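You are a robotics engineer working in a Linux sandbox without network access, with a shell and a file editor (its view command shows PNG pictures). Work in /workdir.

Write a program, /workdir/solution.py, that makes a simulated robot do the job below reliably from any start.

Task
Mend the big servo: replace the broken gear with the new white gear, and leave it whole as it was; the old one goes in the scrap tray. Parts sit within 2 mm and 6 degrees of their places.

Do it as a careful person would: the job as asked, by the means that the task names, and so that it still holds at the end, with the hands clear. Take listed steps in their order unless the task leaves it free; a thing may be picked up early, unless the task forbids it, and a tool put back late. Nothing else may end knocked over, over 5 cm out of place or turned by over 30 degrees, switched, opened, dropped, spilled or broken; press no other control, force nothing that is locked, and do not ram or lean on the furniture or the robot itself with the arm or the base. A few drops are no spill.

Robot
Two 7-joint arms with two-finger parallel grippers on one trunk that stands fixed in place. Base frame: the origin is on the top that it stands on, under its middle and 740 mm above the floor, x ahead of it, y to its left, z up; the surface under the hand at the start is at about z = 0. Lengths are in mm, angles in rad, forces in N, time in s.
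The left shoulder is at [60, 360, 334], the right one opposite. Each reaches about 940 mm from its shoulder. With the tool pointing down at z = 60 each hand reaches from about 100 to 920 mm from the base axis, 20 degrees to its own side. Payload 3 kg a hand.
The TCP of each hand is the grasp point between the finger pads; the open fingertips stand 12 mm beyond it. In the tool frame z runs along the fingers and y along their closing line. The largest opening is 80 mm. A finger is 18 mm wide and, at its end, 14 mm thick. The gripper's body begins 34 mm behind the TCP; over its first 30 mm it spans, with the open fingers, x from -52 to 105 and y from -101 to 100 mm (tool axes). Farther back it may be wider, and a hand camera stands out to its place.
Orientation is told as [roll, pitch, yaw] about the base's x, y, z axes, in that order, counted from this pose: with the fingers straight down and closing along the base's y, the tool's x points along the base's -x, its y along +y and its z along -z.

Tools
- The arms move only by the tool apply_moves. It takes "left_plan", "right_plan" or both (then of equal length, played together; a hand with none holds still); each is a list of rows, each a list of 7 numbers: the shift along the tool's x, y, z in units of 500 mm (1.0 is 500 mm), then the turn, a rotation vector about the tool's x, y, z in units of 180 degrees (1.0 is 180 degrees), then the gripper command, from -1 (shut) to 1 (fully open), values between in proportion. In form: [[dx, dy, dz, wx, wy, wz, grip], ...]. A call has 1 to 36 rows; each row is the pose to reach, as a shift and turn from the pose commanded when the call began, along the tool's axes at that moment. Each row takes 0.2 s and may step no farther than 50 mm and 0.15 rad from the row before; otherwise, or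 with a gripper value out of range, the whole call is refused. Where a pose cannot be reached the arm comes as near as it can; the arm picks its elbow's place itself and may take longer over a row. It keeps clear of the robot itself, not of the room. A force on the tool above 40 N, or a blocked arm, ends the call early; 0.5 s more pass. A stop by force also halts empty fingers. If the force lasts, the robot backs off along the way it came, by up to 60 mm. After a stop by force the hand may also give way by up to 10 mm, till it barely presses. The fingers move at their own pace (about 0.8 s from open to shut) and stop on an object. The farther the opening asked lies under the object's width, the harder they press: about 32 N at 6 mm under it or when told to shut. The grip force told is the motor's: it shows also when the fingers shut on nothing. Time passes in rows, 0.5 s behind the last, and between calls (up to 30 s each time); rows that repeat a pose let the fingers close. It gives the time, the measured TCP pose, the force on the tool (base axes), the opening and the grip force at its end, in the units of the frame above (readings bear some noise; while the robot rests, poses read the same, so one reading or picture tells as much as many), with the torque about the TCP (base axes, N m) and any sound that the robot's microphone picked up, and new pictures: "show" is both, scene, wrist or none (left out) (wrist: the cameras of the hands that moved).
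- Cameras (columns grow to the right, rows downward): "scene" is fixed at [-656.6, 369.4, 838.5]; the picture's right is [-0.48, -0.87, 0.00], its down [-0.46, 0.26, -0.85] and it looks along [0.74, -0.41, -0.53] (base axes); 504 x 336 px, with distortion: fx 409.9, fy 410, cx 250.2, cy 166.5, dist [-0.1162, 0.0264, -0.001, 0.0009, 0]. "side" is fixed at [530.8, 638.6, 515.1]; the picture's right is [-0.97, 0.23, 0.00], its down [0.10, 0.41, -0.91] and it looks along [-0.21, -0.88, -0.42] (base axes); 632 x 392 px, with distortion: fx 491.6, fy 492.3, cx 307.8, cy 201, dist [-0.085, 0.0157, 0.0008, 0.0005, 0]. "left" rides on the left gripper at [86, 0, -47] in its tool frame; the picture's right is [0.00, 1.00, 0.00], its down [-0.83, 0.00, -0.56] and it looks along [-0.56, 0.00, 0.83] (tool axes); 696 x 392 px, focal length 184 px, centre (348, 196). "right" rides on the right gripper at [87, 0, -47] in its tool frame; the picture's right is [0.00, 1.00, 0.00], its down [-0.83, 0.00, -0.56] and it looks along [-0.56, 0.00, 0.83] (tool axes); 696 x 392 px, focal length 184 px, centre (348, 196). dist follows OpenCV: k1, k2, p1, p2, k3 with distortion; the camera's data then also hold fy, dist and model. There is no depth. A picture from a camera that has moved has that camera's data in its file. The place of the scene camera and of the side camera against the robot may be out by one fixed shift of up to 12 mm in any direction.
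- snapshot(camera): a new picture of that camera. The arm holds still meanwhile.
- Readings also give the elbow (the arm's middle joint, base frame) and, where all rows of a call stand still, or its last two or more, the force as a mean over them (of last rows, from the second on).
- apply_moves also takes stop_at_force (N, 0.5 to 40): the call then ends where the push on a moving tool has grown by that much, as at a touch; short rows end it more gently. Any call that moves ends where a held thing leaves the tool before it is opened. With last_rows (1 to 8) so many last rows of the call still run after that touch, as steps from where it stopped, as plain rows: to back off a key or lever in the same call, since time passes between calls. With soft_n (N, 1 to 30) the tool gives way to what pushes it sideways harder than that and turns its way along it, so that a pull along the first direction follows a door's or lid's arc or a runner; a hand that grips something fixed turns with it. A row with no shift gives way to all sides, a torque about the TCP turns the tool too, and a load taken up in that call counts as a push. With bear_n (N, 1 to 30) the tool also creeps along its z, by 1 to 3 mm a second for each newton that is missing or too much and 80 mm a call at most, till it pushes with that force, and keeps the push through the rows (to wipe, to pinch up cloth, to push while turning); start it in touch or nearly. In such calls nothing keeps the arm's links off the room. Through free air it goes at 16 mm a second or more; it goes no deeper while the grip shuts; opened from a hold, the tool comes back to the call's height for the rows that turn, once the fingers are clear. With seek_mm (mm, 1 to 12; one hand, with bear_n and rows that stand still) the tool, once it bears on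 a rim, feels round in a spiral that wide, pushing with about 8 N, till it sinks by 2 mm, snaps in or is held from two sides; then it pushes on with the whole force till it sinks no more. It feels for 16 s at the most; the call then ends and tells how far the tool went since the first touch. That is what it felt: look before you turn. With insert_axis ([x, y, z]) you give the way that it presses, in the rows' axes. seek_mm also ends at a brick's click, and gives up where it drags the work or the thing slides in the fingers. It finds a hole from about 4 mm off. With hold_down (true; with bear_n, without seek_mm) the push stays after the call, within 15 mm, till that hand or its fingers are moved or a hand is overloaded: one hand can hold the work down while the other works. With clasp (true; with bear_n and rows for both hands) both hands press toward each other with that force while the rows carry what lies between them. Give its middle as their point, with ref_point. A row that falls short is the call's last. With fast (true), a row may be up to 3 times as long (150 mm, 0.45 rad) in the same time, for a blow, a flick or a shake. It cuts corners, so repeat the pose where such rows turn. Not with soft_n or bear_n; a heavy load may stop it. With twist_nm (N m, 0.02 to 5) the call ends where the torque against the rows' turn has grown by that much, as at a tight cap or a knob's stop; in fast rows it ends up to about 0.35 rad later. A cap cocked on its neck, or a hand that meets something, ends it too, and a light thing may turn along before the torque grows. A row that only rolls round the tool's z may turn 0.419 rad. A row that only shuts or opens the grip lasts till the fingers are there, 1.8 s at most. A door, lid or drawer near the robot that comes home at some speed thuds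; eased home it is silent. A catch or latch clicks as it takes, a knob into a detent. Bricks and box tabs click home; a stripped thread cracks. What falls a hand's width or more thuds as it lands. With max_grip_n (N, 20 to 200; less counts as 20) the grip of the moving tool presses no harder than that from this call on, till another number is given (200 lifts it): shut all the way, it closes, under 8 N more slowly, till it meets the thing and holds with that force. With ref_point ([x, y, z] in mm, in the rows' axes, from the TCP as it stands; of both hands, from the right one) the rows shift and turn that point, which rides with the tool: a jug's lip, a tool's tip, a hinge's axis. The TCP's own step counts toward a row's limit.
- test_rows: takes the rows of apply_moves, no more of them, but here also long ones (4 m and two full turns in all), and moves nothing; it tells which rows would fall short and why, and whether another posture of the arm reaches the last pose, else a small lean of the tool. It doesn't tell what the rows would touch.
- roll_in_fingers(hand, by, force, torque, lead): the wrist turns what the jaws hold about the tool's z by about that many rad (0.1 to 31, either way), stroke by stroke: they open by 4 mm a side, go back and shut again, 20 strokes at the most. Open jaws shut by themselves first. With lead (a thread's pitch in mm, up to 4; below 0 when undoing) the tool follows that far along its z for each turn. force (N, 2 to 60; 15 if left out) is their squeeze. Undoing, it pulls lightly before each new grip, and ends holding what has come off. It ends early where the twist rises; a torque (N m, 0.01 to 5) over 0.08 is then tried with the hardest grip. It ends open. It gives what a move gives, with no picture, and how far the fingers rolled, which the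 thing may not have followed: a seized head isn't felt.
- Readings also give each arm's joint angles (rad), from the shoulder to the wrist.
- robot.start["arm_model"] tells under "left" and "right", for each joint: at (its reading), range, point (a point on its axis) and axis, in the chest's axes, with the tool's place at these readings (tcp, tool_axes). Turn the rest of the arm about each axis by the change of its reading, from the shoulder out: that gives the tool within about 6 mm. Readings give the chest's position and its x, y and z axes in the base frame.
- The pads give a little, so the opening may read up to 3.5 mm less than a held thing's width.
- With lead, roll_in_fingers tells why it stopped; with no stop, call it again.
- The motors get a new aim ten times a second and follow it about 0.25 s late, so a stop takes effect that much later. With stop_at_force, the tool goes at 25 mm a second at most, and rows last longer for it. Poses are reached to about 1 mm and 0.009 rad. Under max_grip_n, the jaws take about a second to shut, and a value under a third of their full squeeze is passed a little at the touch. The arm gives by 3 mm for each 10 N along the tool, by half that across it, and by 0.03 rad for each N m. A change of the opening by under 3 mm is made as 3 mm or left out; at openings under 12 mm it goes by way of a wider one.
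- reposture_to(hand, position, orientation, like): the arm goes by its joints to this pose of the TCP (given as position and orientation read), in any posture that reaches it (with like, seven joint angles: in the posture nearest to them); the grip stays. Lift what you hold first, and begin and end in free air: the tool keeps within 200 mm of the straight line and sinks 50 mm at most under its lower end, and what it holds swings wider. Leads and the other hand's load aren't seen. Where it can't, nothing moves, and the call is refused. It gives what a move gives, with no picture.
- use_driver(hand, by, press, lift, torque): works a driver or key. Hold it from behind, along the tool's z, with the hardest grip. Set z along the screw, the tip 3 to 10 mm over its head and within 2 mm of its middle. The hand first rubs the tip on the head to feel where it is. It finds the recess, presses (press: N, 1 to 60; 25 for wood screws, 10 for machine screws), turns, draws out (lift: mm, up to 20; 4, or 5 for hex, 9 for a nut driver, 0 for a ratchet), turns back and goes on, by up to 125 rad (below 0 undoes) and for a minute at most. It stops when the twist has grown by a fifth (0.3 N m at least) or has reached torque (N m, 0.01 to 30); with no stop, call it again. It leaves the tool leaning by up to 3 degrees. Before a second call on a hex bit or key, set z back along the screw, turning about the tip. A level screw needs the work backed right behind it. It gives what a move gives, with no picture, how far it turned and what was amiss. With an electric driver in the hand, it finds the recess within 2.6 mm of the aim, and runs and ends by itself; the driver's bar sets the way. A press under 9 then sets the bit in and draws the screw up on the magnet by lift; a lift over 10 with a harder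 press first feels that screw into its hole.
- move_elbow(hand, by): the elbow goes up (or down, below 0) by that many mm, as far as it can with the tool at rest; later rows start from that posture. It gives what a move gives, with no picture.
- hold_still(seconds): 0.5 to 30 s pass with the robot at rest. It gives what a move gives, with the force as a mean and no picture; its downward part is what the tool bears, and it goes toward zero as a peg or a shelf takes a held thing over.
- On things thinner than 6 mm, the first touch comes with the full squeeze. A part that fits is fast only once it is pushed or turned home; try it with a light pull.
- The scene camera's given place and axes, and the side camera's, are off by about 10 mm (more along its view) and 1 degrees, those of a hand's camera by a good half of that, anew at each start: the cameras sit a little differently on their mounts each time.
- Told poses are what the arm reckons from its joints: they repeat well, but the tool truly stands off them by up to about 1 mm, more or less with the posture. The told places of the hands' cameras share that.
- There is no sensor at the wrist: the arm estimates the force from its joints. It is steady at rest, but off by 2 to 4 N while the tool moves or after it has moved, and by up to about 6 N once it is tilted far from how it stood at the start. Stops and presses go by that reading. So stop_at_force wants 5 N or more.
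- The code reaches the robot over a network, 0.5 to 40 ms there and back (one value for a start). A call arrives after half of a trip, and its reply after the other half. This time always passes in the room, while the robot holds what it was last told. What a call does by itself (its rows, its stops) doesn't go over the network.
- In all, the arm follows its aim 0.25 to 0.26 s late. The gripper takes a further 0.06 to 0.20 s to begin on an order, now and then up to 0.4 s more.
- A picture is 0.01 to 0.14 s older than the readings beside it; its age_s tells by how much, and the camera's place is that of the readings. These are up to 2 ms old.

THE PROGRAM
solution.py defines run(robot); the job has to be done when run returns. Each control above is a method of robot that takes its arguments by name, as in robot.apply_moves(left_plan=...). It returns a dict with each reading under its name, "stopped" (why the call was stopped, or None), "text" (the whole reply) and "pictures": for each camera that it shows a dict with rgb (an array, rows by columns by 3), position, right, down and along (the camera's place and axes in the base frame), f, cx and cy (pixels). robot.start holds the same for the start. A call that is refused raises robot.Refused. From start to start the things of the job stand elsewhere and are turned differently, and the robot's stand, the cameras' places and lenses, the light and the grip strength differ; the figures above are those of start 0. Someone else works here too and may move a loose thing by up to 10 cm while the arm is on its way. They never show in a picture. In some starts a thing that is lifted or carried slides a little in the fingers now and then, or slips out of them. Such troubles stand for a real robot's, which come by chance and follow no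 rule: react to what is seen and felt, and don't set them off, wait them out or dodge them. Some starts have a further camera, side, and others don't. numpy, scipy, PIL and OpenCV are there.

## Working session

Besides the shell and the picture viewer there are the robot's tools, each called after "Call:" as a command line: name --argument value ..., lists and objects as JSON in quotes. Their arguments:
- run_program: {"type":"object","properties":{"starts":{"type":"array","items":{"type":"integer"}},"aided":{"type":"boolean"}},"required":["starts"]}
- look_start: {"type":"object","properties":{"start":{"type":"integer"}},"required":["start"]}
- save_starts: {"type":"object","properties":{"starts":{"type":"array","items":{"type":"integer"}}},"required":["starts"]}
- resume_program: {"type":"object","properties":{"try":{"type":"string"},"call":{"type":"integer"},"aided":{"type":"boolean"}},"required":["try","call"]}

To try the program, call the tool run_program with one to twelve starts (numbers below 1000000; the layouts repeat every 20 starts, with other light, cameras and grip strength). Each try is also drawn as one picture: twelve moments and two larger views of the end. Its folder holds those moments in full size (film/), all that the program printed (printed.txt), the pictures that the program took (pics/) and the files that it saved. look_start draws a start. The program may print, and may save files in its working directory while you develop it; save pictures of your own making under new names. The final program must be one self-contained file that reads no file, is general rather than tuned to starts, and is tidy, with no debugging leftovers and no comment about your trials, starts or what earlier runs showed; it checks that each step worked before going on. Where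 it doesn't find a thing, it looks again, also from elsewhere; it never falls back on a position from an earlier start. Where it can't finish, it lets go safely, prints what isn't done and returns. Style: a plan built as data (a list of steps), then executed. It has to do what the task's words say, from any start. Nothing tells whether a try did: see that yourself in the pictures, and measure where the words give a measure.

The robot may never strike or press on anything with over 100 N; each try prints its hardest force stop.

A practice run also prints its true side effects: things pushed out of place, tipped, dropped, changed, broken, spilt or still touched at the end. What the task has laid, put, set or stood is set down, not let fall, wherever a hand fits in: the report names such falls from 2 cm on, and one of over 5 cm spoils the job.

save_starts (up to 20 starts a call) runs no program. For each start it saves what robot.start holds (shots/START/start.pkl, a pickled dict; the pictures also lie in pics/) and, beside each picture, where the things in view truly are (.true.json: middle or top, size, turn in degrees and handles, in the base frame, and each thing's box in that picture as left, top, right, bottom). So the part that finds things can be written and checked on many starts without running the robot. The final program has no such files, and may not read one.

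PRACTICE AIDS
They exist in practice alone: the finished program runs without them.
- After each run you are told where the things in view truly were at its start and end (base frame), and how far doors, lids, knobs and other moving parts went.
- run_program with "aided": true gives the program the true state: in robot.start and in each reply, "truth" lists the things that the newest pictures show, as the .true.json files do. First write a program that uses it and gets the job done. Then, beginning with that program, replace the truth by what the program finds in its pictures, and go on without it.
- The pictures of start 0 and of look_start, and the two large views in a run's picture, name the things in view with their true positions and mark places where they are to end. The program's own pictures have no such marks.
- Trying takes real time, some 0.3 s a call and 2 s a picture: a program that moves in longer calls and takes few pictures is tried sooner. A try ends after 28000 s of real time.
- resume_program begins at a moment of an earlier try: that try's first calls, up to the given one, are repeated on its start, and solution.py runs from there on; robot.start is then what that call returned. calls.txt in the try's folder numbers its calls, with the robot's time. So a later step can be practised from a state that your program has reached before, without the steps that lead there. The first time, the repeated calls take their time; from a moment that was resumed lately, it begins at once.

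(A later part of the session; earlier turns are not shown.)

```bash
cd /workdir; python3 -c "
import json,pickle,glob
for s in range(20):
    d=pickle.load(open(f'shots/{s}/start.pkl','rb'))
    print('---',s,d['left_position'],d['right_position'], d.get('chest position'), {k:(v['rgb'].shape[:2],round(v['f'])) for k,v in d['pictures'].items()})
    seen={}
    for f in glob.glob(f'shots/{s}/pics/*.true.json'):
        t=json.load(open(f))
        for x in (t if isinstance(t,list) else t.get('things',t)):
            seen[x['name']]=x
    for n,x in seen.items(): print('   ',{k:v for k,v in x.items() if k!='box'})
"
```

```text
--- 0 [661.2, 27.5, 361.3] [431.9, -382.9, 314.8] [0.0, -0.1, 334.0] {'scene': ((336, 504), 410), 'right': ((392, 696), 184), 'left': ((392, 696), 184), 'side': ((392, 632), 492)}
    {'name': 'white gear', 'centre': [265.0, 83.0, 11.0], 'size': [26.0, 26.0, 10.0], 'yaw': -77.0, 'tilt': 0, 'foot_top_z': [6.0, 16.0]}
    {'name': 'gear cover', 'centre': [253.0, -50.0, 63.0], 'size': [84.0, 32.0, 29.0], 'yaw': -90.0, 'tilt': 0, 'foot_top_z': [48.0, 77.0]}
    {'name': 'servo disc', 'centre': [253.0, -67.0, 84.0], 'size': [34.0, 34.0, 10.0], 'yaw': -90.0, 'tilt': 0, 'foot_top_z': [79.0, 89.0]}
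    {'name': 'scrap tray', 'top': [108.0, -111.0, 4.0], 'size': [88.0, 68.0], 'yaw': 113.0}
    {'name': 'servo leaflet', 'centre': [563.0, -43.0, 133.0], 'size': [420.0, 193.0, 265.0], 'yaw': -73.0, 'tilt': 0, 'foot_top_z': [0.0, 265.0]}
--- 1 [538.7, 251.1, 302.9] [531.4, -156.0, 303.0] [0.0, 0.1, 333.8] {'scene': ((336, 504), 398), 'right': ((392, 696), 184), 'left': ((392, 696), 184), 'side': ((392, 632), 492)}
    {'name': 'white gear', 'centre': [263.0, 184.0, 11.0], 'size': [26.0, 26.0, 10.0], 'yaw': -80.0, 'tilt': 0, 'foot_top_z': [6.0, 16.0]}
    {'name': 'gear cover', 'centre': [253.0, 50.0, 63.0], 'size': [84.0, 32.0, 29.0], 'yaw': -90.0, 'tilt': 0, 'foot_top_z': [48.0, 77.0]}
    {'name': 'servo disc', 'centre': [253.0, 33.0, 84.0], 'size': [34.0, 34.0, 10.0], 'yaw': -90.0, 'tilt': 0, 'foot_top_z': [79.0, 89.0]}
    {'name': 'scrap tray', 'centre': [257.0, -77.0, 10.0], 'size': [100.0, 80.0, 20.0], 'yaw': 177.0, 'tilt': 0, 'foot_top_z': [0.0, 20.0]}
    {'name': 'servo leaflet', 'centre': [539.0, 26.0, 133.0], 'size': [420.0, 193.0, 265.0], 'yaw': -98.0, 'tilt': 0, 'foot_top_z': [0.0, 265.0]}
    {'name': 'number six rib', 'centre': [487.0, 483.0, 18.0], 'size': [3.0, 120.0, 24.0], 'yaw': -180.0, 'tilt': 0, 'foot_top_z': [6.0, 30.0]}
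    {'name': 'number three rib', 'centre': [454.0, 476.0, 18.0], 'size': [3.0, 134.0, 24.0], 'yaw': -180.0, 'tilt': 0, 'foot_top_z': [6.0, 30.0]}
    {'name': 'number eight rib', 'centre': [421.0, 487.0, 18.0], 'size': [3.0, 112.0, 24.0], 'yaw': -180.0, 'tilt': 0, 'foot_top_z': [6.0, 30.0]}
    {'name': 'number one rib', 'centre': [388.0, 472.0, 18.0], 'size': [3.0, 143.0, 24.0], 'yaw': -180.0, 'tilt': 0, 'foot_top_z': [6.0, 30.0]}
    {'name': 'number five rib', 'centre': [355.0, 481.0, 18.0], 'size': [3.0, 125.0, 24.0], 'yaw': -180.0, 'tilt': 0, 'foot_top_z': [6.0, 30.0]}
    {'name': 'number nine rib', 'centre': [322.0, 490.0, 18.0], 'size': [3.0, 107.0, 24.0], 'yaw': -180.0, 'tilt': 0, 'foot_top_z': [6.0, 30.0]}
    {'name': 'number two rib', 'centre': [289.0, 474.0, 18.0], 'size': [3.0, 138.0, 24.0], 'yaw': -180.0, 'tilt': 0, 'foot_top_z': [6.0, 30.0]}
--- 2 [535.2, 264.8, 306.0] [545.9, -178.4, 368.9] [0.2, -0.1, 334.2] {'scene': ((336, 504), 410), 'right': ((392, 696), 184), 'left': ((392, 696), 184), 'side': ((392, 632), 492)}
    {'name': 'white gear', 'centre': [196.0, 133.0, 16.0], 'size': [26.0, 26.0, 10.0], 'yaw': -105.0, 'tilt': 25, 'foot_top_z': [5.0, 26.0]}
    {'name': 'gear cover', 'centre': [203.0, 0.0, 63.0], 'size': [84.0, 32.0, 29.0], 'yaw': -90.0, 'tilt': 0, 'foot_top_z': [48.0, 77.0]}
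    {'name': 'servo disc', 'centre': [203.0, -17.0, 84.0], 'size': [34.0, 34.0, 10.0], 'yaw': -90.0, 'tilt': 0, 'foot_top_z': [79.0, 89.0]}
    {'name': 'scrap tray', 'top': [296.0, 29.0, 4.0], 'size': [88.0, 68.0], 'yaw': -60.0}
    {'name': 'servo leaflet', 'centre': [520.0, -20.0, 133.0], 'size': [420.0, 193.0, 265.0], 'yaw': -75.0, 'tilt': 0, 'foot_top_z': [0.0, 265.0]}
    {'name': 'number six rib', 'centre': [437.0, 433.0, 18.0], 'size': [3.0, 120.0, 24.0], 'yaw': -180.0, 'tilt': 0, 'foot_top_z': [6.0, 30.0]}
    {'name': 'number three rib', 'centre': [404.0, 426.0, 18.0], 'size': [3.0, 134.0, 24.0], 'yaw': -180.0, 'tilt': 0, 'foot_top_z': [6.0, 30.0]}
    {'name': 'number eight rib', 'centre': [371.0, 437.0, 18.0], 'size': [3.0, 112.0, 24.0], 'yaw': -180.0, 'tilt': 0, 'foot_top_z': [6.0, 30.0]}
    {'name': 'number one rib', 'centre': [338.0, 422.0, 18.0], 'size': [3.0, 143.0, 24.0], 'yaw': -180.0, 'tilt': 0, 'foot_top_z': [6.0, 30.0]}
    {'name': 'number five rib', 'centre': [305.0, 431.0, 18.0], 'size': [3.0, 125.0, 24.0], 'yaw': -180.0, 'tilt': 0, 'foot_top_z': [6.0, 30.0]}
    {'name': 'number nine rib', 'centre': [272.0, 440.0, 18.0], 'size': [3.0, 107.0, 24.0], 'yaw': -180.0, 'tilt': 0, 'foot_top_z': [6.0, 30.0]}
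    {'name': 'number two rib', 'centre': [239.0, 424.0, 18.0], 'size': [3.0, 138.0, 24.0], 'yaw': -180.0, 'tilt': 0, 'foot_top_z': [6.0, 30.0]}
--- 3 [531.8, 175.0, 270.5] [509.3, -250.0, 373.4] [-0.1, -0.1, 333.8] {'scene': ((336, 504), 378), 'right': ((392, 696), 184), 'left': ((392, 696), 184), 'side': ((392, 632), 492)}
    {'name': 'white gear', 'centre': [258.0, 193.0, 11.0], 'size': [26.0, 26.0, 10.0], 'yaw': -97.0, 'tilt': 0, 'foot_top_z': [6.0, 16.0]}
    {'name': 'gear cover', 'centre': [253.0, 50.0, 63.0], 'size': [84.0, 32.0, 29.0], 'yaw': -90.0, 'tilt': 0, 'foot_top_z': [48.0, 77.0]}
    {'name': 'servo disc', 'centre': [253.0, 33.0, 84.0], 'size': [34.0, 34.0, 10.0], 'yaw': -90.0, 'tilt': 0, 'foot_top_z': [79.0, 89.0]}
    {'name': 'scrap tray', 'top': [229.0, -176.0, 4.0], 'size': [88.0, 68.0], 'yaw': -102.0}
    {'name': 'servo leaflet', 'centre': [535.0, 104.0, 133.0], 'size': [420.0, 193.0, 265.0], 'yaw': -81.0, 'tilt': 0, 'foot_top_z': [0.0, 265.0]}
    {'name': 'number six rib', 'centre': [487.0, 483.0, 18.0], 'size': [3.0, 120.0, 24.0], 'yaw': -180.0, 'tilt': 0, 'foot_top_z': [6.0, 30.0]}
    {'name': 'number three rib', 'centre': [454.0, 476.0, 18.0], 'size': [3.0, 134.0, 24.0], 'yaw': 180.0, 'tilt': 0, 'foot_top_z': [6.0, 30.0]}
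    {'name': 'number eight rib', 'centre': [421.0, 487.0, 18.0], 'size': [3.0, 112.0, 24.0], 'yaw': -180.0, 'tilt': 0, 'foot_top_z': [6.0, 30.0]}
    {'name': 'number one rib', 'centre': [388.0, 471.0, 18.0], 'size': [3.0, 143.0, 24.0], 'yaw': 180.0, 'tilt': 0, 'foot_top_z': [6.0, 30.0]}
    {'name': 'number five rib', 'centre': [355.0, 480.0, 18.0], 'size': [3.0, 125.0, 24.0], 'yaw': -180.0, 'tilt': 0, 'foot_top_z': [6.0, 30.0]}
--- 4 [478.8, 197.5, 322.4] [526.5, -153.6, 283.5] [0.1, -0.1, 333.8] {'scene': ((336, 504), 409), 'right': ((392, 696), 184), 'left': ((392, 696), 184), 'side': ((392, 632), 492)}
    {'name': 'white gear', 'centre': [265.0, 225.0, 11.0], 'size': [26.0, 26.0, 10.0], 'yaw': -60.0, 'tilt': 0, 'foot_top_z': [6.0, 16.0]}
    {'name': 'gear cover', 'centre': [253.0, 50.0, 63.0], 'size': [84.0, 32.0, 29.0], 'yaw': -90.0, 'tilt': 0, 'foot_top_z': [48.0, 77.0]}
    {'name': 'servo disc', 'centre': [253.0, 33.0, 84.0], 'size': [34.0, 34.0, 10.0], 'yaw': -90.0, 'tilt': 0, 'foot_top_z': [79.0, 89.0]}
    {'name': 'scrap tray', 'centre': [313.0, -121.0, 10.0], 'size': [100.0, 80.0, 20.0], 'yaw': -91.0, 'tilt': 0, 'foot_top_z': [0.0, 20.0]}
    {'name': 'servo leaflet', 'centre': [544.0, 106.0, 133.0], 'size': [420.0, 193.0, 265.0], 'yaw': -105.0, 'tilt': 0, 'foot_top_z': [0.0, 265.0]}
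    {'name': 'number three rib', 'centre': [454.0, 476.0, 18.0], 'size': [3.0, 134.0, 24.0], 'yaw': 180.0, 'tilt': 0, 'foot_top_z': [6.0, 30.0]}
    {'name': 'number six rib', 'centre': [487.0, 483.0, 18.0], 'size': [3.0, 120.0, 24.0], 'yaw': -180.0, 'tilt': 0, 'foot_top_z': [6.0, 30.0]}
    {'name': 'number one rib', 'centre': [388.0, 471.0, 18.0], 'size': [3.0, 143.0, 24.0], 'yaw': 180.0, 'tilt': 0, 'foot_top_z': [6.0, 30.0]}
    {'name': 'number eight rib', 'centre': [421.0, 487.0, 18.0], 'size': [3.0, 112.0, 24.0], 'yaw': -180.0, 'tilt': 0, 'foot_top_z': [6.0, 30.0]}
    {'name': 'number five rib', 'centre': [355.0, 480.0, 18.0], 'size': [3.0, 125.0, 24.0], 'yaw': -180.0, 'tilt': 0, 'foot_top_z': [6.0, 30.0]}
--- 5 [666.5, 191.9, 314.6] [539.6, -305.6, 289.6] [0.2, 0.0, 334.0] {'scene': ((336, 504), 276), 'right': ((392, 696), 184), 'left': ((392, 696), 184), 'side': ((392, 632), 492)}
    {'name': 'white gear', 'centre': [228.0, 162.0, 11.0], 'size': [26.0, 26.0, 10.0], 'yaw': -97.0, 'tilt': 0, 'foot_top_z': [6.0, 16.0]}
    {'name': 'gear cover', 'centre': [253.0, 0.0, 63.0], 'size': [84.0, 32.0, 29.0], 'yaw': -90.0, 'tilt': 0, 'foot_top_z': [48.0, 77.0]}
    {'name': 'servo disc', 'centre': [253.0, -17.0, 84.0], 'size': [34.0, 34.0, 10.0], 'yaw': -90.0, 'tilt': 0, 'foot_top_z': [79.0, 89.0]}
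    {'name': 'scrap tray', 'top': [173.0, -209.0, 4.0], 'size': [88.0, 68.0], 'yaw': -80.0}
    {'name': 'servo leaflet', 'centre': [531.0, -56.0, 133.0], 'size': [420.0, 193.0, 265.0], 'yaw': -104.0, 'tilt': 0, 'foot_top_z': [0.0, 265.0]}
    {'name': 'number six rib', 'centre': [487.0, 433.0, 18.0], 'size': [3.0, 120.0, 24.0], 'yaw': -180.0, 'tilt': 0, 'foot_top_z': [6.0, 30.0]}
    {'name': 'number three rib', 'centre': [454.0, 426.0, 18.0], 'size': [3.0, 134.0, 24.0], 'yaw': 180.0, 'tilt': 0, 'foot_top_z': [6.0, 30.0]}
--- 6 [601.8, 262.3, 334.0] [627.4, -245.2, 295.7] [0.1, -0.1, 334.0] {'scene': ((336, 504), 410), 'right': ((392, 696), 184), 'left': ((392, 696), 184), 'side': ((392, 632), 492)}
    {'name': 'white gear', 'centre': [257.0, 199.0, 11.0], 'size': [26.0, 26.0, 10.0], 'yaw': -99.0, 'tilt': 0, 'foot_top_z': [6.0, 16.0]}
    {'name': 'gear cover', 'centre': [253.0, 50.0, 63.0], 'size': [84.0, 32.0, 29.0], 'yaw': -90.0, 'tilt': 0, 'foot_top_z': [48.0, 77.0]}
    {'name': 'servo disc', 'centre': [253.0, 33.0, 84.0], 'size': [34.0, 34.0, 10.0], 'yaw': -90.0, 'tilt': 0, 'foot_top_z': [79.0, 89.0]}
    {'name': 'scrap tray', 'top': [273.0, -93.0, 4.0], 'size': [88.0, 68.0], 'yaw': -106.0}
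    {'name': 'servo leaflet', 'centre': [518.0, -78.0, 133.0], 'size': [420.0, 193.0, 265.0], 'yaw': -71.0, 'tilt': 0, 'foot_top_z': [0.0, 265.0]}
    {'name': 'number six rib', 'centre': [487.0, 483.0, 18.0], 'size': [3.0, 120.0, 24.0], 'yaw': -180.0, 'tilt': 0, 'foot_top_z': [6.0, 30.0]}
    {'name': 'number three rib', 'centre': [454.0, 476.0, 18.0], 'size': [3.0, 134.0, 24.0], 'yaw': 180.0, 'tilt': 0, 'foot_top_z': [6.0, 30.0]}
    {'name': 'number eight rib', 'centre': [421.0, 487.0, 18.0], 'size': [3.0, 112.0, 24.0], 'yaw': -180.0, 'tilt': 0, 'foot_top_z': [6.0, 30.0]}
    {'name': 'number one rib', 'centre': [388.0, 471.0, 18.0], 'size': [3.0, 143.0, 24.0], 'yaw': 180.0, 'tilt': 0, 'foot_top_z': [6.0, 30.0]}
--- 7 [556.0, 331.5, 315.6] [589.0, -261.5, 327.7] [-0.2, -0.1, 334.0] {'scene': ((336, 504), 294), 'right': ((392, 696), 184), 'left': ((392, 696), 184), 'side': ((392, 632), 492)}
    {'name': 'white gear', 'centre': [232.0, 224.0, 15.0], 'size': [26.0, 26.0, 10.0], 'yaw': -97.0, 'tilt': 24, 'foot_top_z': [6.0, 25.0]}
    {'name': 'gear cover', 'centre': [253.0, 50.0, 63.0], 'size': [84.0, 32.0, 29.0], 'yaw': -90.0, 'tilt': 0, 'foot_top_z': [48.0, 77.0]}
    {'name': 'servo disc', 'centre': [253.0, 33.0, 84.0], 'size': [34.0, 34.0, 10.0], 'yaw': -90.0, 'tilt': 0, 'foot_top_z': [79.0, 89.0]}
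    {'name': 'scrap tray', 'top': [289.0, -88.0, 4.0], 'size': [88.0, 68.0], 'yaw': 107.0}
    {'name': 'number six rib', 'centre': [487.0, 483.0, 18.0], 'size': [3.0, 120.0, 24.0], 'yaw': -180.0, 'tilt': 0, 'foot_top_z': [6.0, 30.0]}
    {'name': 'number three rib', 'centre': [454.0, 476.0, 18.0], 'size': [3.0, 134.0, 24.0], 'yaw': 180.0, 'tilt': 0, 'foot_top_z': [6.0, 30.0]}
    {'name': 'servo leaflet', 'centre': [527.0, -9.0, 133.0], 'size': [420.0, 193.0, 265.0], 'yaw': -87.0, 'tilt': 0, 'foot_top_z': [0.0, 265.0]}
    {'name': 'number eight rib', 'centre': [421.0, 487.0, 18.0], 'size': [3.0, 112.0, 24.0], 'yaw': -180.0, 'tilt': 0, 'foot_top_z': [6.0, 30.0]}
    {'name': 'number one rib', 'centre': [388.0, 471.0, 18.0], 'size': [3.0, 143.0, 24.0], 'yaw': 180.0, 'tilt': 0, 'foot_top_z': [6.0, 30.0]}
    {'name': 'number five rib', 'centre': [355.0, 480.0, 18.0], 'size': [3.0, 125.0, 24.0], 'yaw': -180.0, 'tilt': 0, 'foot_top_z': [6.0, 30.0]}
    {'name': 'number nine rib', 'centre': [322.0, 489.0, 18.0], 'size': [3.0, 107.0, 24.0], 'yaw': -180.0, 'tilt': 0, 'foot_top_z': [6.0, 30.0]}
    {'name': 'number two rib', 'centre': [289.0, 474.0, 18.0], 'size': [3.0, 138.0, 24.0], 'yaw': -180.0, 'tilt': 0, 'foot_top_z': [6.0, 30.0]}
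--- 8 [484.2, 286.8, 272.6] [540.0, -197.8, 326.7] [0.1, -0.1, 334.0] {'scene': ((336, 504), 410), 'right': ((392, 696), 184), 'left': ((392, 696), 184), 'side': ((392, 632), 482)}
    {'name': 'white gear', 'centre': [217.0, 238.0, 15.0], 'size': [26.0, 26.0, 10.0], 'yaw': -92.0, 'tilt': 25, 'foot_top_z': [6.0, 25.0]}
    {'name': 'gear cover', 'centre': [253.0, 50.0, 63.0], 'size': [84.0, 32.0, 29.0], 'yaw': -90.0, 'tilt': 0, 'foot_top_z': [48.0, 77.0]}
    {'name': 'servo disc', 'centre': [253.0, 33.0, 84.0], 'size': [34.0, 34.0, 10.0], 'yaw': -90.0, 'tilt': 0, 'foot_top_z': [79.0, 89.0]}
    {'name': 'scrap tray', 'centre': [268.0, -113.0, 10.0], 'size': [100.0, 80.0, 20.0], 'yaw': -163.0, 'tilt': 0, 'foot_top_z': [0.0, 20.0]}
    {'name': 'servo leaflet', 'centre': [556.0, -49.0, 133.0], 'size': [420.0, 193.0, 265.0], 'yaw': -87.0, 'tilt': 0, 'foot_top_z': [0.0, 265.0]}
    {'name': 'number three rib', 'centre': [454.0, 476.0, 18.0], 'size': [3.0, 134.0, 24.0], 'yaw': -180.0, 'tilt': 0, 'foot_top_z': [6.0, 30.0]}
    {'name': 'number six rib', 'centre': [487.0, 483.0, 18.0], 'size': [3.0, 120.0, 24.0], 'yaw': -180.0, 'tilt': 0, 'foot_top_z': [6.0, 30.0]}
    {'name': 'number eight rib', 'centre': [421.0, 487.0, 18.0], 'size': [3.0, 112.0, 24.0], 'yaw': -180.0, 'tilt': 0, 'foot_top_z': [6.0, 30.0]}
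    {'name': 'number one rib', 'centre': [388.0, 472.0, 18.0], 'size': [3.0, 143.0, 24.0], 'yaw': -180.0, 'tilt': 0, 'foot_top_z': [6.0, 30.0]}
    {'name': 'number five rib', 'centre': [355.0, 481.0, 18.0], 'size': [3.0, 125.0, 24.0], 'yaw': -180.0, 'tilt': 0, 'foot_top_z': [6.0, 30.0]}
    {'name': 'number nine rib', 'centre': [322.0, 490.0, 18.0], 'size': [3.0, 107.0, 24.0], 'yaw': -180.0, 'tilt': 0, 'foot_top_z': [6.0, 30.0]}
    {'name': 'number two rib', 'centre': [289.0, 474.0, 18.0], 'size': [3.0, 138.0, 24.0], 'yaw': -180.0, 'tilt': 0, 'foot_top_z': [6.0, 30.0]}
    {'name': 'number seven rib', 'centre': [256.0, 485.0, 18.0], 'size': [3.0, 116.0, 24.0], 'yaw': -180.0, 'tilt': 0, 'foot_top_z': [6.0, 30.0]}
    {'name': 'number four rib', 'centre': [223.0, 478.0, 18.0], 'size': [3.0, 130.0, 24.0], 'yaw': -180.0, 'tilt': 0, 'foot_top_z': [6.0, 30.0]}
--- 9 [625.3, 108.1, 316.5] [538.9, -333.1, 287.0] [0.1, -0.0, 333.8] {'scene': ((336, 504), 388), 'right': ((392, 696), 184), 'left': ((392, 696), 184), 'side': ((392, 632), 488)}
    {'name': 'white gear', 'centre': [255.0, 143.0, 15.0], 'size': [26.0, 26.0, 10.0], 'yaw': -65.0, 'tilt': 22, 'foot_top_z': [5.0, 25.0]}
    {'name': 'gear cover', 'centre': [203.0, 0.0, 63.0], 'size': [84.0, 32.0, 29.0], 'yaw': -90.0, 'tilt': 0, 'foot_top_z': [48.0, 77.0]}
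    {'name': 'servo disc', 'centre': [203.0, -17.0, 84.0], 'size': [34.0, 34.0, 10.0], 'yaw': -90.0, 'tilt': 0, 'foot_top_z': [79.0, 89.0]}
    {'name': 'scrap tray', 'top': [148.0, -212.0, 4.0], 'size': [88.0, 68.0], 'yaw': -78.0}
< truncated lines 106-113 >
...er six rib', 'centre': [437.0, 483.0, 18.0], 'size': [3.0, 120.0, 24.0], 'yaw': -180.0, 'tilt': 0, 'foot_top_z': [6.0, 30.0]}
    {'name': 'number three rib', 'centre': [404.0, 476.0, 18.0], 'size': [3.0, 134.0, 24.0], 'yaw': -180.0, 'tilt': 0, 'foot_top_z': [6.0, 30.0]}
    {'name': 'number eight rib', 'centre': [371.0, 487.0, 18.0], 'size': [3.0, 112.0, 24.0], 'yaw': -180.0, 'tilt': 0, 'foot_top_z': [6.0, 30.0]}
    {'name': 'number one rib', 'centre': [338.0, 472.0, 18.0], 'size': [3.0, 143.0, 24.0], 'yaw': -180.0, 'tilt': 0, 'foot_top_z': [6.0, 30.0]}
    {'name': 'number five rib', 'centre': [305.0, 481.0, 18.0], 'size': [3.0, 125.0, 24.0], 'yaw': -180.0, 'tilt': 0, 'foot_top_z': [6.0, 30.0]}
    {'name': 'number nine rib', 'centre': [272.0, 490.0, 18.0], 'size': [3.0, 107.0, 24.0], 'yaw': -180.0, 'tilt': 0, 'foot_top_z': [6.0, 30.0]}
    {'name': 'number two rib', 'centre': [239.0, 474.0, 18.0], 'size': [3.0, 138.0, 24.0], 'yaw': -180.0, 'tilt': 0, 'foot_top_z': [6.0, 30.0]}
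--- 11 [489.4, 180.1, 331.3] [623.1, -220.6, 363.1] [0.1, 0.1, 334.2] {'scene': ((336, 504), 410), 'right': ((392, 696), 184), 'left': ((392, 696), 184), 'side': ((392, 632), 369)}
    {'name': 'white gear', 'centre': [254.0, 210.0, 11.0], 'size': [26.0, 26.0, 10.0], 'yaw': -113.0, 'tilt': 0, 'foot_top_z': [6.0, 16.0]}
    {'name': 'gear cover', 'centre': [253.0, 50.0, 63.0], 'size': [84.0, 32.0, 29.0], 'yaw': -90.0, 'tilt': 0, 'foot_top_z': [48.0, 77.0]}
    {'name': 'servo disc', 'centre': [253.0, 33.0, 84.0], 'size': [34.0, 34.0, 10.0], 'yaw': -90.0, 'tilt': 0, 'foot_top_z': [79.0, 89.0]}
    {'name': 'scrap tray', 'top': [318.0, -134.0, 4.0], 'size': [88.0, 68.0], 'yaw': -78.0}
    {'name': 'servo leaflet', 'centre': [519.0, -68.0, 133.0], 'size': [420.0, 193.0, 265.0], 'yaw': -101.0, 'tilt': 0, 'foot_top_z': [0.0, 265.0]}
    {'name': 'number three rib', 'centre': [454.0, 476.0, 18.0], 'size': [3.0, 134.0, 24.0], 'yaw': -180.0, 'tilt': 0, 'foot_top_z': [6.0, 30.0]}
    {'name': 'number six rib', 'centre': [487.0, 483.0, 18.0], 'size': [3.0, 120.0, 24.0], 'yaw': -180.0, 'tilt': 0, 'foot_top_z': [6.0, 30.0]}
    {'name': 'number one rib', 'centre': [388.0, 472.0, 18.0], 'size': [3.0, 143.0, 24.0], 'yaw': -180.0, 'tilt': 0, 'foot_top_z': [6.0, 30.0]}
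    {'name': 'number eight rib', 'centre': [421.0, 487.0, 18.0], 'size': [3.0, 112.0, 24.0], 'yaw': -180.0, 'tilt': 0, 'foot_top_z': [6.0, 30.0]}
--- 12 [631.1, 272.1, 373.4] [631.3, -239.2, 368.3] [-0.1, 0.1, 333.9] {'scene': ((336, 504), 410), 'right': ((392, 696), 184), 'left': ((392, 696), 184), 'side': ((392, 632), 492)}
    {'name': 'white gear', 'centre': [304.0, 239.0, 15.0], 'size': [26.0, 26.0, 10.0], 'yaw': -84.0, 'tilt': 24, 'foot_top_z': [5.0, 26.0]}
    {'name': 'gear cover', 'centre': [253.0, 50.0, 63.0], 'size': [84.0, 32.0, 29.0], 'yaw': -90.0, 'tilt': 0, 'foot_top_z': [48.0, 77.0]}
    {'name': 'servo disc', 'centre': [253.0, 33.0, 84.0], 'size': [34.0, 34.0, 10.0], 'yaw': -90.0, 'tilt': 0, 'foot_top_z': [79.0, 89.0]}
    {'name': 'scrap tray', 'top': [337.0, -43.0, 4.0], 'size': [88.0, 68.0], 'yaw': -151.0}
    {'name': 'servo leaflet', 'centre': [537.0, 100.0, 133.0], 'size': [420.0, 193.0, 265.0], 'yaw': -95.0, 'tilt': 0, 'foot_top_z': [0.0, 265.0]}
    {'name': 'number six rib', 'centre': [487.0, 483.0, 18.0], 'size': [3.0, 120.0, 24.0], 'yaw': -180.0, 'tilt': 0, 'foot_top_z': [6.0, 30.0]}
    {'name': 'number three rib', 'centre': [454.0, 476.0, 18.0], 'size': [3.0, 134.0, 24.0], 'yaw': 180.0, 'tilt': 0, 'foot_top_z': [6.0, 30.0]}
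--- 13 [471.1, 233.2, 353.1] [567.9, -257.3, 274.9] [-0.1, -0.1, 334.1] {'scene': ((336, 504), 378), 'right': ((392, 696), 184), 'left': ((392, 696), 184), 'side': ((392, 632), 492)}
    {'name': 'white gear', 'centre': [233.0, 222.0, 15.0], 'size': [26.0, 26.0, 10.0], 'yaw': -77.0, 'tilt': 22, 'foot_top_z': [5.0, 25.0]}
    {'name': 'gear cover', 'centre': [253.0, 50.0, 63.0], 'size': [84.0, 32.0, 29.0], 'yaw': -90.0, 'tilt': 0, 'foot_top_z': [48.0, 77.0]}
    {'name': 'servo disc', 'centre': [253.0, 33.0, 84.0], 'size': [34.0, 34.0, 10.0], 'yaw': -90.0, 'tilt': 0, 'foot_top_z': [79.0, 89.0]}
    {'name': 'scrap tray', 'top': [188.0, -119.0, 4.0], 'size': [88.0, 68.0], 'yaw': -80.0}
    {'name': 'servo leaflet', 'centre': [534.0, 105.0, 133.0], 'size': [420.0, 193.0, 265.0], 'yaw': -105.0, 'tilt': 0, 'foot_top_z': [0.0, 265.0]}
    {'name': 'number three rib', 'centre': [454.0, 476.0, 18.0], 'size': [3.0, 134.0, 24.0], 'yaw': 180.0, 'tilt': 0, 'foot_top_z': [6.0, 30.0]}
    {'name': 'number six rib', 'centre': [487.0, 483.0, 18.0], 'size': [3.0, 120.0, 24.0], 'yaw': -180.0, 'tilt': 0, 'foot_top_z': [6.0, 30.0]}
    {'name': 'number one rib', 'centre': [388.0, 471.0, 18.0], 'size': [3.0, 143.0, 24.0], 'yaw': 180.0, 'tilt': 0, 'foot_top_z': [6.0, 30.0]}
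    {'name': 'number eight rib', 'centre': [421.0, 487.0, 18.0], 'size': [3.0, 112.0, 24.0], 'yaw': -180.0, 'tilt': 0, 'foot_top_z': [6.0, 30.0]}
    {'name': 'number five rib', 'centre': [355.0, 480.0, 18.0], 'size': [3.0, 125.0, 24.0], 'yaw': -180.0, 'tilt': 0, 'foot_top_z': [6.0, 30.0]}
    {'name': 'number nine rib', 'centre': [322.0, 489.0, 18.0], 'size': [3.0, 107.0, 24.0], 'yaw': -180.0, 'tilt': 0, 'foot_top_z': [6.0, 30.0]}
--- 14 [578.9, 330.0, 299.8] [527.0, -164.2, 323.9] [-0.0, 0.0, 334.1] {'scene': ((336, 504), 410), 'right': ((392, 696), 184), 'left': ((392, 696), 184), 'side': ((392, 632), 385)}
    {'name': 'white gear', 'centre': [267.0, 232.0, 11.0], 'size': [26.0, 26.0, 10.0], 'yaw': -102.0, 'tilt': 0, 'foot_top_z': [6.0, 16.0]}
    {'name': 'gear cover', 'centre': [253.0, 50.0, 63.0], 'size': [84.0, 32.0, 29.0], 'yaw': -90.0, 'tilt': 0, 'foot_top_z': [48.0, 77.0]}
    {'name': 'servo disc', 'centre': [253.0, 33.0, 84.0], 'size': [34.0, 34.0, 10.0], 'yaw': -90.0, 'tilt': 0, 'foot_top_z': [79.0, 89.0]}
    {'name': 'scrap tray', 'centre': [256.0, -114.0, 10.0], 'size': [100.0, 80.0, 20.0], 'yaw': -64.0, 'tilt': 0, 'foot_top_z': [0.0, 20.0]}
    {'name': 'servo leaflet', 'centre': [509.0, 36.0, 133.0], 'size': [420.0, 193.0, 265.0], 'yaw': -96.0, 'tilt': 0, 'foot_top_z': [0.0, 265.0]}
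    {'name': 'number six rib', 'centre': [487.0, 483.0, 18.0], 'size': [3.0, 120.0, 24.0], 'yaw': -180.0, 'tilt': 0, 'foot_top_z': [6.0, 30.0]}
    {'name': 'number three rib', 'centre': [454.0, 476.0, 18.0], 'size': [3.0, 134.0, 24.0], 'yaw': -180.0, 'tilt': 0, 'foot_top_z': [6.0, 30.0]}
    {'name': 'number eight rib', 'centre': [421.0, 487.0, 18.0], 'size': [3.0, 112.0, 24.0], 'yaw': -180.0, 'tilt': 0, 'foot_top_z': [6.0, 30.0]}
    {'name': 'number one rib', 'centre': [388.0, 472.0, 18.0], 'size': [3.0, 143.0, 24.0], 'yaw': -180.0, 'tilt': 0, 'foot_top_z': [6.0, 30.0]}
    {'name': 'number five rib', 'centre': [355.0, 481.0, 18.0], 'size': [3.0, 125.0, 24.0], 'yaw': -180.0, 'tilt': 0, 'foot_top_z': [6.0, 30.0]}
    {'name': 'number nine rib', 'centre': [322.0, 490.0, 18.0], 'size': [3.0, 107.0, 24.0], 'yaw': -180.0, 'tilt': 0, 'foot_top_z': [6.0, 30.0]}
    {'name': 'number two rib', 'centre': [289.0, 474.0, 18.0], 'size': [3.0, 138.0, 24.0], 'yaw': -180.0, 'tilt': 0, 'foot_top_z': [6.0, 30.0]}
--- 15 [542.9, 241.4, 269.9] [494.4, -181.5, 276.9] [0.1, -0.1, 334.1] {'scene': ((336, 504), 410), 'right': ((392, 696), 184), 'left': ((392, 696), 184), 'side': ((392, 632), 492)}
    {'name': 'white gear', 'centre': [243.0, 225.0, 15.0], 'size': [26.0, 26.0, 10.0], 'yaw': -57.0, 'tilt': 21, 'foot_top_z': [6.0, 24.0]}
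    {'name': 'gear cover', 'centre': [253.0, 50.0, 63.0], 'size': [84.0, 32.0, 29.0], 'yaw': -90.0, 'tilt': 0, 'foot_top_z': [48.0, 77.0]}
    {'name': 'servo disc', 'centre': [253.0, 33.0, 84.0], 'size': [34.0, 34.0, 10.0], 'yaw': -90.0, 'tilt': 0, 'foot_top_z': [79.0, 89.0]}
    {'name': 'scrap tray', 'centre': [241.0, -187.0, 10.0], 'size': [100.0, 80.0, 20.0], 'yaw': -91.0, 'tilt': 0, 'foot_top_z': [0.0, 20.0]}
    {'name': 'servo leaflet', 'centre': [517.0, -39.0, 133.0], 'size': [420.0, 193.0, 265.0], 'yaw': -101.0, 'tilt': 0, 'foot_top_z': [0.0, 265.0]}
    {'name': 'number six rib', 'centre': [487.0, 483.0, 18.0], 'size': [3.0, 120.0, 24.0], 'yaw': -180.0, 'tilt': 0, 'foot_top_z': [6.0, 30.0]}
    {'name': 'number three rib', 'centre': [454.0, 476.0, 18.0], 'size': [3.0, 134.0, 24.0], 'yaw': -180.0, 'tilt': 0, 'foot_top_z': [6.0, 30.0]}
    {'name': 'number eight rib', 'centre': [421.0, 487.0, 18.0], 'size': [3.0, 112.0, 24.0], 'yaw': -180.0, 'tilt': 0, 'foot_top_z': [6.0, 30.0]}
    {'name': 'number one rib', 'centre': [388.0, 472.0, 18.0], 'size': [3.0, 143.0, 24.0], 'yaw': -180.0, 'tilt': 0, 'foot_top_z': [6.0, 30.0]}
--- 16 [498.2, 231.4, 286.1] [575.3, -278.4, 291.6] [0.1, -0.0, 334.0] {'scene': ((336, 504), 287), 'right': ((392, 696), 184), 'left': ((392, 696), 184), 'side': ((392, 632), 492)}
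    {'name': 'white gear', 'centre': [273.0, 236.0, 16.0], 'size': [26.0, 26.0, 10.0], 'yaw': -88.0, 'tilt': 25, 'foot_top_z': [5.0, 26.0]}
    {'name': 'gear cover', 'centre': [253.0, 50.0, 63.0], 'size': [84.0, 32.0, 29.0], 'yaw': -90.0, 'tilt': 0, 'foot_top_z': [48.0, 77.0]}
    {'name': 'servo disc', 'centre': [253.0, 33.0, 84.0], 'size': [34.0, 34.0, 10.0], 'yaw': -90.0, 'tilt': 0, 'foot_top_z': [79.0, 89.0]}
    {'name': 'scrap tray', 'centre': [275.0, -108.0, 10.0], 'size': [100.0, 80.0, 20.0], 'yaw': 162.0, 'tilt': 0, 'foot_top_z': [0.0, 20.0]}
    {'name': 'servo leaflet', 'centre': [477.0, 5.0, 133.0], 'size': [420.0, 193.0, 265.0], 'yaw': -98.0, 'tilt': 0, 'foot_top_z': [0.0, 265.0]}
    {'name': 'number three rib', 'centre': [454.0, 476.0, 18.0], 'size': [3.0, 134.0, 24.0], 'yaw': 180.0, 'tilt': 0, 'foot_top_z': [6.0, 30.0]}
    {'name': 'number six rib', 'centre': [487.0, 483.0, 18.0], 'size': [3.0, 120.0, 24.0], 'yaw': -180.0, 'tilt': 0, 'foot_top_z': [6.0, 30.0]}
    {'name': 'number one rib', 'centre': [388.0, 471.0, 18.0], 'size': [3.0, 143.0, 24.0], 'yaw': 180.0, 'tilt': 0, 'foot_top_z': [6.0, 30.0]}
    {'name': 'number eight rib', 'centre': [421.0, 487.0, 18.0], 'size': [3.0, 112.0, 24.0], 'yaw': -180.0, 'tilt': 0, 'foot_top_z': [6.0, 30.0]}
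    {'name': 'number five rib', 'centre': [355.0, 480.0, 18.0], 'size': [3.0, 125.0, 24.0], 'yaw': -180.0, 'tilt': 0, 'foot_top_z': [6.0, 30.0]}
    {'name': 'number nine rib', 'centre': [322.0, 489.0, 18.0], 'size': [3.0, 107.0, 24.0], 'yaw': -180.0, 'tilt': 0, 'foot_top_z': [6.0, 30.0]}
    {'name': 'number two rib', 'centre': [289.0, 474.0, 18.0], 'size': [3.0, 138.0, 24.0], 'yaw': -180.0, 'tilt': 0, 'foot_top_z': [6.0, 30.0]}
    {'name': 'number seven rib', 'centre': [256.0, 485.0, 18.0], 'size': [3.0, 116.0, 24.0], 'yaw': -180.0, 'tilt': 0, 'foot_top_z': [6.0, 30.0]}
--- 17 [531.5, 43.7, 368.3] [389.2, -365.5, 346.3] [-0.0, 0.1, 334.1] {'scene': ((336, 504), 389), 'right': ((392, 696), 184), 'left': ((392, 696), 184), 'side': ((392, 632), 351)}
    {'name': 'white gear', 'centre': [280.0, 169.0, 11.0], 'size': [26.0, 26.0, 10.0], 'yaw': -78.0, 'tilt': 0, 'foot_top_z': [6.0, 16.0]}
    {'name': 'gear cover', 'centre': [203.0, 0.0, 63.0], 'size': [84.0, 32.0, 29.0], 'yaw': -90.0, 'tilt': 0, 'foot_top_z': [48.0, 77.0]}
    {'name': 'servo disc', 'centre': [203.0, -17.0, 84.0], 'size': [34.0, 34.0, 10.0], 'yaw': -90.0, 'tilt': 0, 'foot_top_z': [79.0, 89.0]}
    {'name': 'scrap tray', 'centre': [192.0, -244.0, 10.0], 'size': [100.0, 80.0, 20.0], 'yaw': -52.0, 'tilt': 0, 'foot_top_z': [0.0, 20.0]}
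    {'name': 'servo leaflet', 'centre': [471.0, -92.0, 133.0], 'size': [420.0, 193.0, 265.0], 'yaw': -99.0, 'tilt': 0, 'foot_top_z': [0.0, 265.0]}
--- 18 [581.3, 259.1, 311.3] [528.4, -217.0, 317.8] [-0.1, -0.1, 333.9] {'scene': ((336, 504), 400), 'right': ((392, 696), 184), 'left': ((392, 696), 184), 'side': ((392, 632), 492)}
    {'name': 'white gear', 'centre': [204.0, 195.0, 11.0], 'size': [26.0, 26.0, 10.0], 'yaw': -99.0, 'tilt': 0, 'foot_top_z': [6.0, 16.0]}
    {'name': 'gear cover', 'centre': [203.0, 50.0, 63.0], 'size': [84.0, 32.0, 29.0], 'yaw': -90.0, 'tilt': 0, 'foot_top_z': [48.0, 77.0]}
    {'name': 'servo disc', 'centre': [203.0, 33.0, 84.0], 'size': [34.0, 34.0, 10.0], 'yaw': -90.0, 'tilt': 0, 'foot_top_z': [79.0, 89.0]}
    {'name': 'scrap tray', 'top': [108.0, -119.0, 4.0], 'size': [88.0, 68.0], 'yaw': -59.0}
    {'name': 'servo leaflet', 'centre': [488.0, -1.0, 133.0], 'size': [420.0, 193.0, 265.0], 'yaw': -103.0, 'tilt': 0, 'foot_top_z': [0.0, 265.0]}
    {'name': 'number six rib', 'centre': [437.0, 483.0, 18.0], 'size': [3.0, 120.0, 24.0], 'yaw': -180.0, 'tilt': 0, 'foot_top_z': [6.0, 30.0]}
    {'name': 'number three rib', 'centre': [404.0, 476.0, 18.0], 'size': [3.0, 134.0, 24.0], 'yaw': -180.0, 'tilt': 0, 'foot_top_z': [6.0, 30.0]}
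    {'name': 'number eight rib', 'centre': [371.0, 487.0, 18.0], 'size': [3.0, 112.0, 24.0], 'yaw': -180.0, 'tilt': 0, 'foot_top_z': [6.0, 30.0]}
    {'name': 'number one rib', 'centre': [338.0, 472.0, 18.0], 'size': [3.0, 143.0, 24.0], 'yaw': -180.0, 'tilt': 0, 'foot_top_z': [6.0, 30.0]}
--- 19 [493.0, 281.2, 335.4] [631.6, -213.0, 370.2] [-0.0, -0.0, 334.0] {'scene': ((336, 504), 228), 'right': ((392, 696), 184), 'left': ((392, 696), 184), 'side': ((392, 632), 492)}
    {'name': 'white gear', 'centre': [259.0, 215.0, 11.0], 'size': [26.0, 26.0, 10.0], 'yaw': -116.0, 'tilt': 0, 'foot_top_z': [6.0, 16.0]}
    {'name': 'gear cover', 'centre': [253.0, 50.0, 63.0], 'size': [84.0, 32.0, 29.0], 'yaw': -90.0, 'tilt': 0, 'foot_top_z': [48.0, 77.0]}
    {'name': 'servo disc', 'centre': [253.0, 33.0, 84.0], 'size': [34.0, 34.0, 10.0], 'yaw': -90.0, 'tilt': 0, 'foot_top_z': [79.0, 89.0]}
    {'name': 'scrap tray', 'top': [293.0, -140.0, 4.0], 'size': [88.0, 68.0], 'yaw': -88.0}
    {'name': 'servo leaflet', 'centre': [526.0, -80.0, 133.0], 'size': [420.0, 193.0, 265.0], 'yaw': -77.0, 'tilt': 0, 'foot_top_z': [0.0, 265.0]}
    {'name': 'number three rib', 'centre': [454.0, 476.0, 18.0], 'size': [3.0, 134.0, 24.0], 'yaw': 180.0, 'tilt': 0, 'foot_top_z': [6.0, 30.0]}
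    {'name': 'number six rib', 'centre': [487.0, 483.0, 18.0], 'size': [3.0, 120.0, 24.0], 'yaw': -180.0, 'tilt': 0, 'foot_top_z': [6.0, 30.0]}
    {'name': 'number eight rib', 'centre': [421.0, 487.0, 18.0], 'size': [3.0, 112.0, 24.0], 'yaw': -180.0, 'tilt': 0, 'foot_top_z': [6.0, 30.0]}
    {'name': 'number one rib', 'centre': [388.0, 471.0, 18.0], 'size': [3.0, 143.0, 24.0], 'yaw': 180.0, 'tilt': 0, 'foot_top_z': [6.0, 30.0]}
    {'name': 'number five rib', 'centre': [355.0, 480.0, 18.0], 'size': [3.0, 125.0, 24.0], 'yaw': -180.0, 'tilt': 0, 'foot_top_z': [6.0, 30.0]}
    {'name': 'number nine rib', 'centre': [322.0, 489.0, 18.0], 'size': [3.0, 107.0, 24.0], 'yaw': -180.0, 'tilt': 0, 'foot_top_z': [6.0, 30.0]}
    {'name': 'number two rib', 'centre': [289.0, 474.0, 18.0], 'size': [3.0, 138.0, 24.0], 'yaw': -180.0, 'tilt': 0, 'foot_top_z': [6.0, 30.0]}
    {'name': 'number seven rib', 'centre': [256.0, 485.0, 18.0], 'size': [3.0, 116.0, 24.0], 'yaw': -180.0, 'tilt': 0, 'foot_top_z': [6.0, 30.0]}
```

```bash
cd /workdir; mkdir -p v; python3 -c "
import cv2,numpy as np,pickle
ims=[]
for s in [1,2,3,7,9,12]:
    d=pickle.load(open(f'shots/{s}/start.pkl','rb'))
    ims.append(cv2.cvtColor(d['pictures']['side']['rgb'],cv2.COLOR_RGB2BGR))
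cv2.imwrite('v/a.png',np.vstack([np.hstack(ims[i:i+2]) for i in (0,2,4)]))
ims=[]
for s in [1,2,3,5,7,9,12,17,19]:
    d=pickle.load(open(f'shots/{s}/start.pkl','rb'))
    ims.append(cv2.cvtColor(d['pictures']['scene']['rgb'],cv2.COLOR_RGB2BGR))
cv2.imwrite('v/b.png',np.vstack([np.hstack(ims[i:i+3]) for i in (0,3,6)]))
"
```

```text
(no output)
```

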